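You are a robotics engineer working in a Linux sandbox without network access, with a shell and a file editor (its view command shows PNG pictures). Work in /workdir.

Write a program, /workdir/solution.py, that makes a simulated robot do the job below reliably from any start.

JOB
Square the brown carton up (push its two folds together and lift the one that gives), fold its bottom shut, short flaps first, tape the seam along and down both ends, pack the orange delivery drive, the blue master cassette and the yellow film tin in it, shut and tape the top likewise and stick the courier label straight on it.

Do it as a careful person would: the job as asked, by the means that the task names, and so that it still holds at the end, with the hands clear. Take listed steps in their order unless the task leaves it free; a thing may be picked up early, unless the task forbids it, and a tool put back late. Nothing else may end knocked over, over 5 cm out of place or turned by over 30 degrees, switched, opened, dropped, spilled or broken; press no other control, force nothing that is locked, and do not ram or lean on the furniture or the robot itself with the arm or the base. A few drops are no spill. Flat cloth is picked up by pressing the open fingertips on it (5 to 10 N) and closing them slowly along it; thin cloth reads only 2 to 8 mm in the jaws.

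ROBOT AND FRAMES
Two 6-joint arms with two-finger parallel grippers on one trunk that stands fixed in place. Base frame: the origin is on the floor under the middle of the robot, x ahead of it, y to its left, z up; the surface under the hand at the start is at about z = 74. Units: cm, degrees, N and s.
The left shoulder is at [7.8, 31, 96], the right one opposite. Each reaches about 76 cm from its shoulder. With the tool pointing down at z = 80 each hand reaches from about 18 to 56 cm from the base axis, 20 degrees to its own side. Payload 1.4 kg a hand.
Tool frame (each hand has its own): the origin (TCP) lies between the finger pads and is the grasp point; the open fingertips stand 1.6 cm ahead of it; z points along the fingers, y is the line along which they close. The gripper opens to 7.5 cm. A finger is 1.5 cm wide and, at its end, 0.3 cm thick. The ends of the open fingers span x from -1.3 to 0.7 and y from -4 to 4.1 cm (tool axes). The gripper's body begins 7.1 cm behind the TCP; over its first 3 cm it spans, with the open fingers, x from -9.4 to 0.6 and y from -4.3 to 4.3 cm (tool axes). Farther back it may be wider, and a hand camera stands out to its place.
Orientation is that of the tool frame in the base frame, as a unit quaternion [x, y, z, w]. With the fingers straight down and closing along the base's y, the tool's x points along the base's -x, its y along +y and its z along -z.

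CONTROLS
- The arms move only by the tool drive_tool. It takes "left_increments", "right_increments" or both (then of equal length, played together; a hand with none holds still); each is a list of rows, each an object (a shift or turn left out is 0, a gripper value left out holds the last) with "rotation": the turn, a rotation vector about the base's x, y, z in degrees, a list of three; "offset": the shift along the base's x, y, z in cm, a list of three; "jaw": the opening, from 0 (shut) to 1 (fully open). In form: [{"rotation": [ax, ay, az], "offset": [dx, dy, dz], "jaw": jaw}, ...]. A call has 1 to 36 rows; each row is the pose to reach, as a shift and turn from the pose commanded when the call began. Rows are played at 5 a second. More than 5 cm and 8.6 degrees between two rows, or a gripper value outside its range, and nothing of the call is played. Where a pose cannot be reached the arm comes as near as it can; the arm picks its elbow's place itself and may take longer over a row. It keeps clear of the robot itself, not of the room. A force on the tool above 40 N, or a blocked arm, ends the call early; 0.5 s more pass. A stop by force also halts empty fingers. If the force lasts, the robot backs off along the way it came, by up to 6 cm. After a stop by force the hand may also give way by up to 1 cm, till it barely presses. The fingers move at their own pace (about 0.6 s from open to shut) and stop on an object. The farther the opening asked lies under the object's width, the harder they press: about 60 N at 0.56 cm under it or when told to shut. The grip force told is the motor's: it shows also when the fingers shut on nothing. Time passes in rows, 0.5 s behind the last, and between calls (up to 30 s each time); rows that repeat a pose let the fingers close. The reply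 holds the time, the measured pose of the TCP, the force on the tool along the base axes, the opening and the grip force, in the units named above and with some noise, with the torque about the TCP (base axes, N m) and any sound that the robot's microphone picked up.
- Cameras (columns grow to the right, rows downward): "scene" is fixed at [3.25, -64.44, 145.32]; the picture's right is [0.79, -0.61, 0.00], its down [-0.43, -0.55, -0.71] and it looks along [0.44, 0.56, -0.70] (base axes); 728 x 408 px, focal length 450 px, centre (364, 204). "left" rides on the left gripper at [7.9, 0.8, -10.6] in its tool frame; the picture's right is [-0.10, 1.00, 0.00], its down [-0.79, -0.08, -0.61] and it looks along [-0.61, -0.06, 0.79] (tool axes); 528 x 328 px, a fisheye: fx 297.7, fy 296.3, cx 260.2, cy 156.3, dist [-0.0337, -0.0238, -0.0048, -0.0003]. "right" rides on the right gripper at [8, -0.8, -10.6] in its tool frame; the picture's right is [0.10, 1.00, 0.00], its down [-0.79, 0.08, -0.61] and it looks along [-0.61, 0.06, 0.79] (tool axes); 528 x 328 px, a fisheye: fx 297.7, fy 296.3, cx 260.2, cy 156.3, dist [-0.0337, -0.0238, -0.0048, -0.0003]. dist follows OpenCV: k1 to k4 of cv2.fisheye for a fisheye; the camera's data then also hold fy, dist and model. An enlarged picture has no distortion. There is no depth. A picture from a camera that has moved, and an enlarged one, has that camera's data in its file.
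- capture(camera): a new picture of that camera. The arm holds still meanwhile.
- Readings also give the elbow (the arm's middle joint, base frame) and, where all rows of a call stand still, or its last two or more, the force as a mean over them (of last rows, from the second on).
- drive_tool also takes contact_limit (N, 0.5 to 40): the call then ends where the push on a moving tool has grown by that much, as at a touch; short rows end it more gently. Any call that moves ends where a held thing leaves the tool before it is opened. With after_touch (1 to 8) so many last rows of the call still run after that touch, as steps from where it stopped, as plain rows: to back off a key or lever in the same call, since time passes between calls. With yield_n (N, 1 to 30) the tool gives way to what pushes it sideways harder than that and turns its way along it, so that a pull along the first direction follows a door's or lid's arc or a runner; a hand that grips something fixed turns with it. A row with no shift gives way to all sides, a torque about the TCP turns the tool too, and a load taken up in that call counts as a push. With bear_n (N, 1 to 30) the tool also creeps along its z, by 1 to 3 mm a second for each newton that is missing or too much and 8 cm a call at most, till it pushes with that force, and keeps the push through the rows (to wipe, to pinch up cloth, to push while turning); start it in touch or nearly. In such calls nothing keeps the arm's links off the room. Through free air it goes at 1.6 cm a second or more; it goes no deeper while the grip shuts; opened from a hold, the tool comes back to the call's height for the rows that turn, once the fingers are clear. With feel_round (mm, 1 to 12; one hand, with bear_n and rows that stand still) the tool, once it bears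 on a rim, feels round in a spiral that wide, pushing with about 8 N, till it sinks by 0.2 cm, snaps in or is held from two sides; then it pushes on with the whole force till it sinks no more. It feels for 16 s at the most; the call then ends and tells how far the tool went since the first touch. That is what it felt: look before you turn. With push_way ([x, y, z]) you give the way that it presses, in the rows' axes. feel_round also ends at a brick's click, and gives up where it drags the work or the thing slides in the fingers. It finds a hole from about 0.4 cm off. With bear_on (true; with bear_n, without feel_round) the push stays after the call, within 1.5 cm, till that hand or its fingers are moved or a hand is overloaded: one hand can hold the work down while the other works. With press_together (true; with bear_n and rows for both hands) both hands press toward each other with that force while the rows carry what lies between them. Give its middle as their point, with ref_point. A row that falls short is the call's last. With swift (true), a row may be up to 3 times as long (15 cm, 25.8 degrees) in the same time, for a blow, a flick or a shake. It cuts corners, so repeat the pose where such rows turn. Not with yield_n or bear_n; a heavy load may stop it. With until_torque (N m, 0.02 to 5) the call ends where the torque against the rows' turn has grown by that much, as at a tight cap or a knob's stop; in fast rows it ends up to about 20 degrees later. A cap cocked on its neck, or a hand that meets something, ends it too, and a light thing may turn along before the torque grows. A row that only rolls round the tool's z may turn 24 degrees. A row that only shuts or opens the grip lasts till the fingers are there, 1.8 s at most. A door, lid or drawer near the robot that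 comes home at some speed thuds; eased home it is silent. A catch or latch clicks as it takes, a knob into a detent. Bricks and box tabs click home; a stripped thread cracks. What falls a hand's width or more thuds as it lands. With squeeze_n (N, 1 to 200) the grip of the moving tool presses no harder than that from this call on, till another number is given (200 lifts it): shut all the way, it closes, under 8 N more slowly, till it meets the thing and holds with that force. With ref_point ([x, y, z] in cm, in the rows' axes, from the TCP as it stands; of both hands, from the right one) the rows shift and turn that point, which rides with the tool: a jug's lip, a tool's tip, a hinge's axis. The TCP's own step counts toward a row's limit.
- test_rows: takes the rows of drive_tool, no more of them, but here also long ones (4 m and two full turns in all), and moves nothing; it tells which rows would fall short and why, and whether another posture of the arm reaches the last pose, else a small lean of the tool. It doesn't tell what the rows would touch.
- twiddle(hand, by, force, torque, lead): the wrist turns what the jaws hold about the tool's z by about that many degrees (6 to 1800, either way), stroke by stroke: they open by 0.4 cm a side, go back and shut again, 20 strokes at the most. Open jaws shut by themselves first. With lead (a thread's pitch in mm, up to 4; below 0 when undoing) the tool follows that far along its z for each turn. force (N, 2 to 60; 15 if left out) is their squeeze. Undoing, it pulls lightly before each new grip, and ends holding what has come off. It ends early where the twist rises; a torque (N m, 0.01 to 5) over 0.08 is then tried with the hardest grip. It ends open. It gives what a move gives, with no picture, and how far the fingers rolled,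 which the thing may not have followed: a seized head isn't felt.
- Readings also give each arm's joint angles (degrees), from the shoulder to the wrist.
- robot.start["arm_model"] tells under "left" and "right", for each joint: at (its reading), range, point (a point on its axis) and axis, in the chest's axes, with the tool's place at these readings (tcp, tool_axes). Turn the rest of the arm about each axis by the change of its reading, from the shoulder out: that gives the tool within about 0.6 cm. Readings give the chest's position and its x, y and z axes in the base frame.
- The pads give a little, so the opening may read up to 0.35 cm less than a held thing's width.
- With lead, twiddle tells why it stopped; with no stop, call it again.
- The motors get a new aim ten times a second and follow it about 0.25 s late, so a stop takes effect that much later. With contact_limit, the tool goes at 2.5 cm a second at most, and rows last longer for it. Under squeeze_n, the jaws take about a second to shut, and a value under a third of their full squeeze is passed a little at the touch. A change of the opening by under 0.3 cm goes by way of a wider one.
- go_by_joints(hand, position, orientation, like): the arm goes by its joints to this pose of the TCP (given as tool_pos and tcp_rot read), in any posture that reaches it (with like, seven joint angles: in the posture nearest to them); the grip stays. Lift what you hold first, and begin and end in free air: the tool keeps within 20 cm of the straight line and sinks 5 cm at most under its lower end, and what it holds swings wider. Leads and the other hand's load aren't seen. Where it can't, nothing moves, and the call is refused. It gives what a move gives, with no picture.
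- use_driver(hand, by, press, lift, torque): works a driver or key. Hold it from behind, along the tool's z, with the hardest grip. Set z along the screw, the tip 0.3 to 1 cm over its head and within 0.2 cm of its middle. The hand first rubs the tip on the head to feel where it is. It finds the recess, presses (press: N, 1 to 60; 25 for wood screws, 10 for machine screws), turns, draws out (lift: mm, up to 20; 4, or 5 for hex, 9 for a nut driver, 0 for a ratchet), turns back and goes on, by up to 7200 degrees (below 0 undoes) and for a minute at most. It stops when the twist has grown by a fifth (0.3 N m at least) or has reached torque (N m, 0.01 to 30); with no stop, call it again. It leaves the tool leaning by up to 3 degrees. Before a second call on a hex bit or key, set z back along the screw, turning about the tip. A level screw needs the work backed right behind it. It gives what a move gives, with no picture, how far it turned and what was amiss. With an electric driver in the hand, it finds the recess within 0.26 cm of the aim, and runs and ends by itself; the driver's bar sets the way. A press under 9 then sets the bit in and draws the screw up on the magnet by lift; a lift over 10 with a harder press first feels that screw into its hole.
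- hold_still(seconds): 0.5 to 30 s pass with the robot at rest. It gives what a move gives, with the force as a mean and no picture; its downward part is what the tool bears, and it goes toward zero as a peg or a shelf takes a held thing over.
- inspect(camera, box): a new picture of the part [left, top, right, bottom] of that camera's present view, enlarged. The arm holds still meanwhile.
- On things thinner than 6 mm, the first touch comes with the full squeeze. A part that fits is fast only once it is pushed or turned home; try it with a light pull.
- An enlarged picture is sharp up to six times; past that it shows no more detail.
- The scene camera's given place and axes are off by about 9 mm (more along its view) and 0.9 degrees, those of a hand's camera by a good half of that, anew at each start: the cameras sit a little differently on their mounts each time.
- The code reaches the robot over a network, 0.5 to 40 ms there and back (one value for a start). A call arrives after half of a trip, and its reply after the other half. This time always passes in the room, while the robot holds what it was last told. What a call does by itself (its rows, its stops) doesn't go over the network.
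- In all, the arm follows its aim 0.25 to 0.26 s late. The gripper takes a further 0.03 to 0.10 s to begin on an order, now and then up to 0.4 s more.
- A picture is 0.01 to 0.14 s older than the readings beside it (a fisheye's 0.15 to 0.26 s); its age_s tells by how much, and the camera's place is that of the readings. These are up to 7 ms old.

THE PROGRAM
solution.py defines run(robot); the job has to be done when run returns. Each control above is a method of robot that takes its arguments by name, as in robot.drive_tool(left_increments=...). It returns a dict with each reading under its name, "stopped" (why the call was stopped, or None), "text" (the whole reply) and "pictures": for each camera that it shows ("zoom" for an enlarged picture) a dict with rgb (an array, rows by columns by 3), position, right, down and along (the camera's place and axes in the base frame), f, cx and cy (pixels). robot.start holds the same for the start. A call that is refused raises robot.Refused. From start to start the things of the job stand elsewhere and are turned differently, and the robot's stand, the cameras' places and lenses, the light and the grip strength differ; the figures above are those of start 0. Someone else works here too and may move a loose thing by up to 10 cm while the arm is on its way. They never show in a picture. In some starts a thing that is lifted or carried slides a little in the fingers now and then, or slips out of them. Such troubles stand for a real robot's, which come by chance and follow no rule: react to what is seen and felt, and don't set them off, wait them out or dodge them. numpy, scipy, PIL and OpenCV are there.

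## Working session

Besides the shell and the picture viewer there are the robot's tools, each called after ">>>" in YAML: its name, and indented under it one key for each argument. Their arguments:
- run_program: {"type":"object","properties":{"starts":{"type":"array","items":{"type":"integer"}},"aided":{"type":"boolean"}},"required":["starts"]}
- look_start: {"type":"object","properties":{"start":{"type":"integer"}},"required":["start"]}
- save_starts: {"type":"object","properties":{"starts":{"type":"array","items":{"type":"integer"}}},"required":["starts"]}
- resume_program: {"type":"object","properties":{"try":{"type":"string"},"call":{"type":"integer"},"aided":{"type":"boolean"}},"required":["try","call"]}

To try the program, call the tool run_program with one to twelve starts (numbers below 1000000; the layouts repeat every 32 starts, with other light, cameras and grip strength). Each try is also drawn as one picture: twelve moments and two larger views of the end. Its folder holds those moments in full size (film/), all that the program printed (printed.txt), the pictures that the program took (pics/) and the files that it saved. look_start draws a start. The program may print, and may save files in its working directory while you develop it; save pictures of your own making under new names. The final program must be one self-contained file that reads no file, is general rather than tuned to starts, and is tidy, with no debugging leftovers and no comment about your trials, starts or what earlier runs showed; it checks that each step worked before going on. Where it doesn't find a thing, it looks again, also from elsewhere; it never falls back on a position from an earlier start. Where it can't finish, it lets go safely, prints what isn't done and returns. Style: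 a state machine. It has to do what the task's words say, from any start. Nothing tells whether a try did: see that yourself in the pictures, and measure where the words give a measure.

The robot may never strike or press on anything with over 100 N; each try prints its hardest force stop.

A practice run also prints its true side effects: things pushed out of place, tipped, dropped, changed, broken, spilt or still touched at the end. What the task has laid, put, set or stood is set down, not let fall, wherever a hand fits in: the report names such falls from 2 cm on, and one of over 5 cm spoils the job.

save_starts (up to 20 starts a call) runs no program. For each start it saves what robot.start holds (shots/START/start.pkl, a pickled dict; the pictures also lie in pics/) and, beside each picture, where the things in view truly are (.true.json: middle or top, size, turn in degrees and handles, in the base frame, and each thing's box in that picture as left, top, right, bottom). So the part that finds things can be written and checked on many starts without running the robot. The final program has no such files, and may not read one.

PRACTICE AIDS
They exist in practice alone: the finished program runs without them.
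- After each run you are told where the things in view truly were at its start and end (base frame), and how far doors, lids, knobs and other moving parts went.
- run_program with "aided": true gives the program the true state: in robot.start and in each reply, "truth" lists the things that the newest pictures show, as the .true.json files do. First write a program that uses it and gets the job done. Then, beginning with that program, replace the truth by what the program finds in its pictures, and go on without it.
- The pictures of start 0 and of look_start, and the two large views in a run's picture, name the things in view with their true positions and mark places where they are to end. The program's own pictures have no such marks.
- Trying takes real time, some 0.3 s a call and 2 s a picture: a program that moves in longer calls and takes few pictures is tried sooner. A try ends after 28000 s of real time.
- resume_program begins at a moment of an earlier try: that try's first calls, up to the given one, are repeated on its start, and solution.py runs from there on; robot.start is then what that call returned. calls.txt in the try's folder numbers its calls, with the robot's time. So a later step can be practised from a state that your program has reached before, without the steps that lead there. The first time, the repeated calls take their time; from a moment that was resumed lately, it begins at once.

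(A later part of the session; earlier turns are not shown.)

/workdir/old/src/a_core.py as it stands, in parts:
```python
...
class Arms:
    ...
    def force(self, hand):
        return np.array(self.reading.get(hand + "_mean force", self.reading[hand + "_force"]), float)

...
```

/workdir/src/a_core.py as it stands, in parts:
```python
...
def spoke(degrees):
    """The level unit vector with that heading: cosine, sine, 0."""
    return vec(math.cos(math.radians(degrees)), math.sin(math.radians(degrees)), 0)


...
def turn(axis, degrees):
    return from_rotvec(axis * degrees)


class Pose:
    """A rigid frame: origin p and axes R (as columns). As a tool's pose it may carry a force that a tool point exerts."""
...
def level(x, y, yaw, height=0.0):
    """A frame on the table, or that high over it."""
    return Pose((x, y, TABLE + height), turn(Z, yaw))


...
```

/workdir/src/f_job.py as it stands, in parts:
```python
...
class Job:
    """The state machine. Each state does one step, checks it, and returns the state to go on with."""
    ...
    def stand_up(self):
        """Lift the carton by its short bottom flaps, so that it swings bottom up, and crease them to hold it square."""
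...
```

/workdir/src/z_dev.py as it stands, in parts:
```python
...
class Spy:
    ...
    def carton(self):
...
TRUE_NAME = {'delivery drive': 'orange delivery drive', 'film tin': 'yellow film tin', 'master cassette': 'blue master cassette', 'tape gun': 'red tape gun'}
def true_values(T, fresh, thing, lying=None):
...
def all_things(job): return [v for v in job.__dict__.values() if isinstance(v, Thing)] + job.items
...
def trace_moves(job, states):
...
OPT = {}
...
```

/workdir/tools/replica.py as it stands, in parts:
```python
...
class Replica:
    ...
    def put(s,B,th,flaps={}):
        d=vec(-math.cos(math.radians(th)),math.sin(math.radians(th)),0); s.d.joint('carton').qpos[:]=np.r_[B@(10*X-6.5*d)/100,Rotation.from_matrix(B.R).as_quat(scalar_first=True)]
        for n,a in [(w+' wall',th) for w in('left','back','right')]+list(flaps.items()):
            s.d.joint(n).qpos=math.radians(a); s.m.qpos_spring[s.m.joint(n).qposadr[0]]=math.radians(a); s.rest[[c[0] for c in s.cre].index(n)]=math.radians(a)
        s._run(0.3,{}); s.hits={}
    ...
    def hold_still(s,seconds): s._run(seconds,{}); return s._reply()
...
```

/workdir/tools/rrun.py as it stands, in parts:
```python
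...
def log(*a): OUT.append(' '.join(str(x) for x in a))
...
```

```bash
cd /workdir
grep -n "s.cre" -A6 tools/replica.py | sed -n 12,30p | cut -c1-260; cat > exp/r5.py <<'EOF'
def main(s):
    job=Job(s); E=job.eyes; R=s._r; lay=R.lay; m=R.m; c=job.carton; th=float(OPT.get('th',42))
    def measure(thing,hands=None): thing.values=true_values(s.T,s.fresh,thing)
    for t in all_things(job): measure(t)
    E.locate=measure; job.flat_place=level(44,-3,0)
    for k,t in enumerate(job.items):
        b=m.body(TRUE_NAME[t.name]); R.d.qpos[m.jnt_qposadr[b.jntadr[0]]:][:2]=(.45,.5+.12*k)
    R.put(level(44,-5,90)@Pose(.4*Z,turn(X,90))@Pose(6.5*spoke(180-th)),th); s.hold_still(seconds=.1)
    for t in all_things(job): measure(t)
    t0=c.values[3]; c.values+=R.rng.normal(0,1,4)*(.4,.3,.7,.7)
    trace_moves(job,OPT.get('t','').split(','))
    try: job.stand_up()
    finally: log('!%.0f'%t0,s.carton()[4:])
EOF
timeout 500 python3 tools/rrun.py exp/r5.py -q 4:1 4:2 4:3 4:4 4:5 4:6 4:7 4:8 | cut -c1-100
```

```text
62:        s.isflap=np.array(['flap' in n for n,_ in s.cre]); s.rest=np.zeros(len(s.cre))
63-        for w in('left','back','right'): s.d.joint(w+' wall').qpos=0.035; m.qpos_spring[m.joint(w+' wall').qposadr[0]]=0.035
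64-        s.qi={h:[m.joint(h+str(k)).qposadr[0] for k in range(6)] for h in HANDS}; s.ai={h:[m.actuator(h+str(k)).id for k in range(6)] for h in HANDS}
65-        s.cmd={h:s.M[h].tool for h in HANDS}; s.q={h:s.M[h].at.copy() for h in HANDS}; s.jaw={h:1. for h in HANDS}; s.jc=dict(s.jaw)
66-        for h in HANDS:
67-            for n in'pn': s.d.joint(h+'f'+n).qpos=.0375
68-        s.hits={}; s.frames=[]; s.n=0; s.names=[m.geom(i).name for i in range(m.ngeom)]
--
73:            s.d.joint(n).qpos=math.radians(a); s.m.qpos_spring[s.m.joint(n).qposadr[0]]=math.radians(a); s.rest[[c[0] for c in s.cre].index(n)]=math.radians(a)
74-        s._run(0.3,{}); s.hits={}
75-    def _run(s,dt,q1):
76-        n=max(1,int(round(dt/0.02))); q0=dict(s.q); m,d=s.m,s.d
77-        for i in range(n):
78-            for h in HANDS:
79-                d.ctrl[s.ai[h]]=np.radians(q0[h]+(q1.get(h,q0[h])-q0[h])*(i+1)/n-s.M[h].at)
--
100:        for n,_ in s.cre:
101-            a=math.degrees(d.joint(n).qpos[0]); T.append(dict(name=n,centre=d.geom(n).xpos*100,pivot=d.joint(n).xanchor*100,now=180-a if n=='back wall' else a))
102-        R=d.geom('front wall').xmat.reshape(3,3); T.append(dict(name='carton',centre=d.geom('front wall').xpos*100,yaw=heading(-R[:,0])))
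4:1 !39 44.4,-1.6,85.4 y15 r0 p-180 th84 bot 37/25/-1/0
4:2 !39 43.2,-2.5,85.4 y13 r0 p-180 th80 bot 32/28/-3/-3
4:3 !39 44.1,-2.5,85.4 y9 r0 p-180 th81 bot 36/23/-3/-1
4:4 !39 45.7,-3.1,85.4 y4 r0 p-180 th80 bot 24/16/-1/0
4:5 !40 46.7,-3.2,85.4 y4 r0 p-180 th82 bot 28/29/-1/-1
4:6 !39 45.9,-2.8,78.4 y-7 r0 p90 th39 ; ! Trouble('the carton does not stand square') []
4:7 !40 43.6,-3.4,85.4 y7 r0 p-180 th81 bot 30/25/-2/-1
4:8 !39 45.7,-3.1,85.4 y3 r0 p-180 th81 bot 20/18/0/0
```

```bash
cd /workdir && ls src tools exp | head -100 && wc -l src/* && cat src/a_*.py src/b_*.py
```

```text
exp:
a1.py
a2.py
p1.py
p2.py
r1.py
r2.py
r3.py
r4.py
r5.py
s1.py
tp.py
v1.py
x.py

src:
a_core.py
b_things.py
c_pilot.py
d_camera.py
e_eyes.py
f_job.py
z_dev.py

tools:
build.py
cl.py
dr.py
ed.py
evalbox.py
kin.py
last.sh
layouts.json
lib.py
logs.sh
mont.py
plan.py
play.py
pp.py
replica.py
rrun.py
su.py
tp.py
   285 src/a_core.py
   147 src/b_things.py
   164 src/c_pilot.py
   213 src/d_camera.py
   231 src/e_eyes.py
   845 src/f_job.py
   214 src/z_dev.py
  2099 total
import collections
import itertools
import math

import cv2
import numpy as np
from scipy.spatial import ConvexHull
from scipy.spatial.transform import Rotation

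# ---------------------------------------------------------------- geometry

X, Y, Z = np.eye(3)
NOTHING = np.zeros(3)
DOWN = np.diag([-1.0, 1.0, -1.0])
TIP = np.array([-0.3, 0.0, 1.6])  # the end of the shut fingers, in the tool frame
SIDE = {"left": 1, "right": -1}
HANDS = tuple(SIDE)
OTHER = {"left": "right", "right": "left"}
TABLE = 74.0
OPENING = 7.5


class Trouble(Exception):
    """A step did not do what it was meant to do."""


def vec(*values):
    return np.array(values, float)


def unit(v):
    return np.asarray(v, float) / np.linalg.norm(v)


def spoke(degrees):
    """The level unit vector with that heading: cosine, sine, 0."""
    return vec(math.cos(math.radians(degrees)), math.sin(math.radians(degrees)), 0)


def heading(v):
    return math.degrees(math.atan2(v[1], v[0]))


def wrap(degrees, period=360.0):
    return (degrees + period / 2) % period - period / 2


def from_rotvec(degrees):
    return cv2.Rodrigues(np.radians(np.asarray(degrees, float)))[0]


def to_rotvec(matrix):
    return Rotation.from_matrix(matrix).as_rotvec(degrees=True)


def turn(axis, degrees):
    return from_rotvec(axis * degrees)


class Pose:
    """A rigid frame: origin p and axes R (as columns). As a tool's pose it may carry a force that a tool point exerts."""

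    def __init__(self, p=NOTHING, R=np.eye(3), force=NOTHING, point=NOTHING):
        self.p, self.R, self.force, self.point = np.array(p, float), np.array(R, float), np.array(force, float), point

    def __matmul__(self, other):
        if isinstance(other, Pose):
            return Pose(self.p + self.R @ other.p, self.R @ other.R, self.R @ other.force, other.point)
        return np.asarray(other, float) @ self.R.T + self.p

    def inv(self):
        return Pose(-self.R.T @ self.p, self.R.T)

    def shifted(self, offset):
        return Pose(self.p + offset, self.R)

    def toward(self, other, share):
        spin = from_rotvec(share * to_rotvec(other.R @ self.R.T))
        return Pose(self.p + share * (other.p - self.p), spin @ self.R, self.force + share * (other.force - self.force),
                    other.point if other.force.any() else self.point)

    def gap(self, other):
        """Distance and angle to another pose."""
        return vec(np.linalg.norm(other.p - self.p), np.linalg.norm(to_rotvec(other.R @ self.R.T)))


def placing(point, at, axes, force=NOTHING):
    """The pose with these axes whose own `point` lies at `at` and exerts `force` there."""
    return Pose(np.asarray(at, float) - axes @ point, axes, force, point)


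def level(x, y, yaw, height=0.0):
    """A frame on the table, or that high over it."""
    return Pose((x, y, TABLE + height), turn(Z, yaw))


def finger(hand, at, pitch=0.0, tilt=0.0, force=NOTHING, yaw=0.0, roll=0.0):
    """The pose with the fingertips at `at`: pitched to point ahead, and tilted out to the hand's own side."""
    axes = turn(Z, yaw) @ turn(Y, -pitch) @ turn(X, -SIDE[hand] * tilt) @ turn(Z, -SIDE[hand] * roll) @ DOWN
    return placing(TIP, at, axes, force)


def within(frame, *steps):
    """Steps, {hand: Pose}, that are given in a frame, in the base frame."""
    return [{hand: frame @ pose for hand, pose in step.items()} for step in steps]


    """Steps for both hands, from the steps of each."""
    return [{**a, **b} for a, b in zip(left, right)]


def either(hand, at, pitch, tilt, force=NOTHING):
    """A step with the left fingertips at `at`, or for the right hand its mirror image."""
    mirror = vec(1, SIDE[hand], 1)
    return {hand: finger(hand, mirror * at, pitch, tilt, mirror * force)}


# ---------------------------------------------------------------- arms

class ArmModel:
    """Kinematics of one arm in the base frame."""

    USED = [0, 1, 3, 4, 5, 6]
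    STIFFNESS = np.radians([8000.0, 8000.0, 8000.0, 1000.0, 1000.0, 1000.0])  # N cm per degree
    SHOULDER, UPPER, FORE, CUFF, WRIST = (2.0, 0.0, 4.09), 26.4, (24.5, 6.0), 7.4, (-4.39, 0.0, -16.62)

    def __init__(self, model, chest):
        self.at = np.array(model["at"], float)[self.USED]
        self.low, self.high = np.array(model["range"], float)[self.USED].T
        self.high[3] -= 6.0  # the wrist meets the forearm before its stop
        self.points = chest @ np.array(model["point"], float)[self.USED]
        self.axes = np.array([chest.R @ unit(model["axis"][k]) for k in self.USED])
        axes = Rotation.from_matrix(np.array(model["tool_axes"]).T).as_matrix()
        self.tool = chest @ Pose(model["tcp"], axes)
        self.bias = np.zeros(6)  # true joint angles less their readings
        self.seat = Pose()  # takes the arm from where it is said to stand to where it does

    def chain(self, joints):
        """Tool pose, and each joint's point and axis."""
        R, p = self.seat.R, self.seat.p
        points, axes = np.empty((6, 3)), np.empty((6, 3))
        for k, angle in enumerate(np.radians(joints - self.at)):
            points[k], axes[k] = R @ self.points[k] + p, R @ self.axes[k]
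            R = R @ cv2.Rodrigues(self.axes[k] * angle)[0]
            p = points[k] - R @ self.points[k]
        return Pose(p, R) @ self.tool, points, axes

    def posture(self, goal):
        """Joint angles for a pose in closed form, whatever the joints' ranges."""
        goal = self.seat.inv() @ goal
        wrist, base = goal @ self.WRIST, self.points[0]
        swing = heading(wrist - base)
        plane = turn(Z, swing)
        x, _, z = (plane.T @ goal.R).T
        pitch = heading((z[0], -z[2]))
        level = turn(Y, pitch) @ -Z
        roll = heading((level @ x, np.cross(level, x) @ z))
        out, _, up = plane.T @ (wrist - base) - self.SHOULDER - self.CUFF * turn(Y, pitch) @ X
        upper, fore = self.UPPER, math.hypot(*self.FORE)
        bend = math.acos(np.clip((out ** 2 + up ** 2 - upper ** 2 - fore ** 2) / (2 * upper * fore), -1, 0.995))
        lift = heading((up, out)) - heading((upper + fore * math.cos(bend), fore * math.sin(bend)))
        elbow = math.degrees(bend) + heading(self.FORE)
        side, lean = np.sign(self.axes[0, 2]), math.degrees(math.asin(np.clip(z[1], -1, 1)))
        return vec(side * swing, lift, elbow, pitch - lift - elbow + 90, 90 - side * lean, side * roll)

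    def solve(self, goal, margin=3.0):
        """Joint angles for a pose, place before turn, and the degrees (1 mm as one) that they miss it by."""
        low, high = self.low + self.bias + margin, self.high + self.bias - margin
        joints = np.clip(self.posture(goal), low, high)
        for _ in range(30):
            pose, points, axes = self.chain(joints)
            spin = cv2.Rodrigues(goal.R @ pose.R.T)[0].ravel()
            error = np.concatenate([goal.p - pose.p, 3.0 * spin])
            J = np.vstack([np.cross(axes, pose.p - points).T, 3.0 * axes.T])
            push = J.T @ error
            for _ in range(2):
                step = np.degrees(np.linalg.solve(J.T @ J + (0.05 + error @ error) * np.eye(6), push))
                held = ((joints <= low) & (step < 0)) | ((joints >= high) & (step > 0))
                if not held.any():
                    break
                J[:, held], push[held] = 0.0, 0.0
            if np.abs(step).max() < 0.02:
                break
            joints = np.clip(joints + step * min(1.0, 25.0 / np.abs(step).max()), low, high)
        return joints, 10 * np.linalg.norm(error[:3]) + math.degrees(np.linalg.norm(spin))

    def room(self, joints):
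        """Degrees left to the nearest joint limit."""
        return min((joints - self.bias - self.low).min(), (self.high + self.bias - joints).min())

    def give(self, joints, point):
        """How far each joint gives way, in degrees for each newton on a tool point."""
        pose, points, axes = self.chain(joints)
        return np.cross(axes, pose @ point - points) / self.STIFFNESS[:, None]


class Arms:
    """Both arms. A step, {hand: Pose}, tells where the tools are to be; the orders allow for the soft joints."""

    def __init__(self, robot):
        self.robot, self.reading = robot, robot.start
        chest = Pose(robot.start["chest position"], np.array(robot.start["chest axes"]).T)
        self.model = {hand: ArmModel(robot.start["arm_model"][hand], chest) for hand in HANDS}
        self.load = {hand: (0.0, NOTHING) for hand in HANDS}  # weight carried, and where in the tool
        self.aim, self.sent, self.heard = {}, {}, []
        for hand in HANDS:
            self.take_as_read(hand)

    def take_as_read(self, hand):
        self.aim[hand], self.sent[hand] = self.pose(hand), self.read_pose(hand)

    def read_pose(self, hand):
        return Pose(self.reading[hand + "_tool_pos"], Rotation.from_quat(self.reading[hand + "_tcp_rot"]).as_matrix())

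    def rest(self):
        self.reading = self.robot.hold_still(seconds=0.5)

    def joints(self, hand):
        return np.array(self.reading[hand + "_joint angles"], float)[ArmModel.USED] + self.model[hand].bias

    def pose(self, hand):
        return self.model[hand].chain(self.joints(hand))[0]

    def tip(self, hand):
        return self.pose(hand) @ TIP

    def width(self, hand):
        return self.reading[hand + "_width"]

    def strained(self, hand, joints, pose):
        """The joint angles to order so that the arm rests at `joints` with its load and the pose's force."""
        model, (weight, centre) = self.model[hand], self.load[hand]
        pushes = ((pose.force, pose.point), (weight * Z, centre))
        return joints + sum(model.give(joints, point) @ force for force, point in pushes if force.any())

    def order(self, hand, pose):
        model = self.model[hand]
        joints = self.strained(hand, model.solve(pose, 4.0)[0], pose)
        if model.room(joints) < 3.0:
            joints = model.solve(model.chain(joints)[0])[0]
        return model.seat.inv() @ model.chain(joints - model.bias)[0]

    def push(self, hand, point=TIP):
        """The force that a tool point exerts, from how far the joints have given way."""
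        model, joints = self.model[hand], self.joints(hand)
        ordered = model.solve(model.seat @ self.sent[hand], -10.0)[0] + model.bias
        return np.linalg.lstsq(model.give(joints, point), ordered - self.strained(hand, joints, Pose()), rcond=None)[0]

    def move(self, *steps, speed=15.0, spin=38.0, jaws=None, dwell=0, **options):
        """Go straight through the steps at cm/s and degrees/s; `jaws` gives openings in cm."""
        jaws = jaws or {}
        path = [{hand: self.aim[hand] for hand in HANDS if any(hand in step for step in (jaws, *steps))}]
        clock = [0.0]
        for step in steps or [{}]:
            pairs = [(path[-1][hand], pose) for hand, pose in step.items()]
            times = [max(*a.gap(b) / (speed, spin), np.linalg.norm(a.force - b.force) / (3 * speed)) for a, b in pairs]
            clock.append(clock[-1] + max(times + [1e-3]))
            path.append({**path[-1], **step})
        rows = [{hand: self.sent[hand] for hand in path[0]}]
        for moment in np.linspace(0, clock[-1], math.ceil(5 * clock[-1]) + 1)[1:]:
            leg, share = divmod(np.interp(moment, clock, np.arange(len(clock))) - 1e-9, 1)
            before, after, last = path[int(leg)], path[int(leg) + 1], rows[-1]
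            row = {hand: self.order(hand, before[hand].toward(after[hand], share)) for hand in last}
            parts = int(np.max([last[hand].gap(row[hand]) / (4.9, 8.4) for hand in last])) + 1
            rows += [{hand: last[hand].toward(row[hand], (k + 1) / parts) for hand in last} for k in range(parts)]
        rows = rows[1:] + rows[-1:] * dwell
        for chunk in np.array_split(rows, math.ceil(len(rows) / 36)):
            self.play(chunk, jaws, options)
        self.aim.update(path[-1])

    def play(self, rows, jaws, options):
        call = {}
        for hand in rows[0]:
            begin = self.sent[hand]
            jaw = {"jaw": float(jaws[hand] / OPENING)} if hand in jaws else {}
            call[hand + "_increments"] = [{"offset": (row[hand].p - begin.p).tolist(),
                                           "rotation": to_rotvec(row[hand].R @ begin.R.T).tolist(), **jaw} for row in rows]
        self.reading = self.robot.drive_tool(**call, **options)
        self.heard.append(str(self.reading.get("heard") or ""))
        self.sent.update(rows[-1])
        if self.reading["stopped"] or "out of reach" in self.reading["text"]:
            for hand in HANDS:
                self.take_as_read(hand)
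            raise Trouble(self.reading["stopped"] or "a pose was out of reach")
# ---------------------------------------------------------------- things

CORNERS = np.array(list(itertools.product((-1.0, 1.0), repeat=3)))


def block(centre, *halves):
    """Corners of a block, from its centre and three half edges."""
    return centre + CORNERS @ np.array(halves, float)


def slab(xs, ys, zs):
    return np.array(list(itertools.product(xs, ys, zs)), float)


def sheet(length, width):
    """A grid of points on a rectangle round the origin."""
    steps = np.linspace(-0.5, 0.5, 60)
    return slab(length * steps, width * steps, [0]).reshape(60, 60, 3)


def drum(x, y, radius, zs):
    return np.array([vec(x, y, z) + radius * spoke(angle) for z in zs for angle in range(0, 360, 15)])


class Thing:
    """A thing on the table, made of convex parts. Its values are x, y, yaw and whatever else shapes it.

    `patches` tells which parts show which colour; a later patch covers an earlier one.
    """

    YAWS = range(0, 180, 6)

    def __init__(self, name, parts, patches):
        self.name, self.own_parts, self.patches, self.values = name, parts, patches, None

    @property
    def frame(self):
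        return level(*self.values[:3])

    def parts(self, values=None):
        frame = self.frame if values is None else level(*values)
        return [frame @ part for part in self.own_parts]

    def variants(self):
        """What the values after x, y and yaw may be."""
        return [self.values[3:]]

    def bounds(self, values=None):
        """The middle and the radius of a ball round the thing."""
        corners = np.vstack(self.parts(values))
        middle = (corners.min(0) + corners.max(0)) / 2
        return middle, np.linalg.norm(corners - middle, axis=1).max()


class Item(Thing):
    """A thing to pack. It lies in the carton `place` cm from the middle and `layer` cm over the floor."""

    def __init__(self, name, colour, size, sticker, place, layer=0.0):
        self.length, self.width, self.height = size
        self.colour, self.place, self.layer, self.round = colour, place, layer, self.length == self.width
        self.radius = self.width / 2 if self.round else math.hypot(self.length, self.width) / 2
        body = drum(0, 0, self.radius, (0, self.height)) if self.round else block(self.height / 2 * Z, *np.diag(size) / 2)
        super().__init__(name, [body, block(self.height * Z, *np.diag([*sticker, 0.05]) / 2)], {colour: [0], "pale": [1]})


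class Gun(Thing):
    """The tape gun, lying on its side: the origin is under the middle of the roll and the handle points along -x."""

    YAWS = range(-180, 180, 6)
    ROLLER, GRIP, MIDDLE, WEIGHT = vec(10.7, -5.85, 2.9), vec(-9.7, -2.55, 2.9), vec(-1.9, -0.85, 2.9), 4.7
    SLIDING_HOLD = Pose(GRIP, turn(Y, -30) @ DOWN)
    TAPING_HOLD = Pose(GRIP, turn(Y, -30) @ turn(Z, 180) @ DOWN)

    def __init__(self):
        roll, hub, roller = drum(0, 0, 5.15, (0.5, 5.3)), drum(0, 0, 3.65, (5.3, 5.5)), drum(*self.ROLLER[:2], 1.25, (0.4, 5.4))
        handle = slab((-18.75, -6.7), (-3.55, -1.55), (1.3, 4.5))
        super().__init__("tape gun", [roll, hub, handle, roller], {"orange": [0], "red": [2, 1]})


class Feeder(Thing):
    """The label feeder: the origin is under the middle of the label, which juts out along -x."""

    YAWS = range(-66, 67, 6)

    def __init__(self):
        body, label = slab((-1.9, 9.2), (-5.7, 5.7), (0, 7.3)), slab((-5, 3.6), (-2.8, 2.8), (7.4, 7.5))
        super().__init__("label feeder", [body, label, slab((-5, 0), (-2.8, 2.8), (0, 7.4))], {"dark": [0], "pale": [1]})


class Carton(Thing):
    """The carton. Its values are x, y, the heading of the long walls and the angle between neighbouring walls.

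    `lying`, it rests on a long wall, whose middle x and y give. Standing, it rests on open flaps or (`floored`) on
    its shut bottom; `short` and `long` then tell how far the upper flaps are folded, from 0 (open) to 90 (shut).
    """

    LENGTH, WIDTH, CARD, FLAP, SHORT_HINGE, LONG_HINGE = 20.0, 13.0, 0.35, 6.65, 4.45, 4.8
    FLAT, AJAR, SLANTED = 2.0, 14.0, 48.0  # between the walls: as it comes, once the creases have given, and sprung back from square
    CREASED, SPRUNG = 28.0, 45.0  # the short flaps once they hold the carton square, and the long ones when let go

    def __init__(self):
        super().__init__("carton", [], {"card": range(9)})
        self.lying, self.floored, self.taped, self.short, self.long = True, False, False, 0, 0

    @property
    def waist(self):
        """Height of the standing walls' middle over the table."""
        return self.LONG_HINGE + (0.3 if self.floored else self.FLAP)

    @property
    def lid(self):
        """Height of the shut long flaps over the table."""
        return self.waist + self.LONG_HINGE + self.CARD / 2

    def variants(self):
        return [[self.FLAT], [self.SLANTED / 2], [self.SLANTED]] if self.lying else super().variants()

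    def parts(self, values=None):
        x, y, yaw, corner = self.values if values is None else values
        across = spoke(180 - corner)
        short, long = across * self.WIDTH / 2, X * self.LENGTH / 2
        frame = (level(x, y, yaw, self.CARD) @ Pose(R=turn(X, 90)) @ Pose(short) if self.lying
                 else level(x, y, yaw, self.waist))
        walls = ((long, short, np.cross(across, Z), self.SHORT_HINGE, self.short), (short, long, Y, self.LONG_HINGE, self.long))
        skin = self.CARD * max(across[1], 0.3)
        plates = [block(NOTHING, long + skin * X, short + skin * across, Z * self.LONG_HINGE)]
        for (middle, half, normal, hinge, upper), side in itertools.product(walls, (1, -1)):
            out = side * normal
            centre = side * middle + out * self.CARD / 2
            for end, angle in ((Z, upper), (-Z, 90 * self.floored)):
                c, s, _ = spoke(angle)
                leaf = (c * end - s * out) * self.FLAP / 2
                plates.append(block(centre + end * hinge + leaf, half - 0.3 * unit(half), leaf,
                                    (c * out + s * end) * self.CARD / 2))
        return list(frame @ np.array(plates))


class Solids:
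    """Convex parts to keep away from."""

    def __init__(self, parts):
        planes = [np.unique(ConvexHull(part).equations.round(3), axis=0) for part in parts] or [[(0, 0, 0, 99.0)]]
        self.firsts = np.cumsum([0] + [len(some) for some in planes[:-1]])
        self.planes = np.vstack(planes)

    def distance(self, points):
        return np.maximum.reduceat(points @ self.planes[:, :3].T + self.planes[:, 3], self.firsts, axis=-1).min(-1)
```

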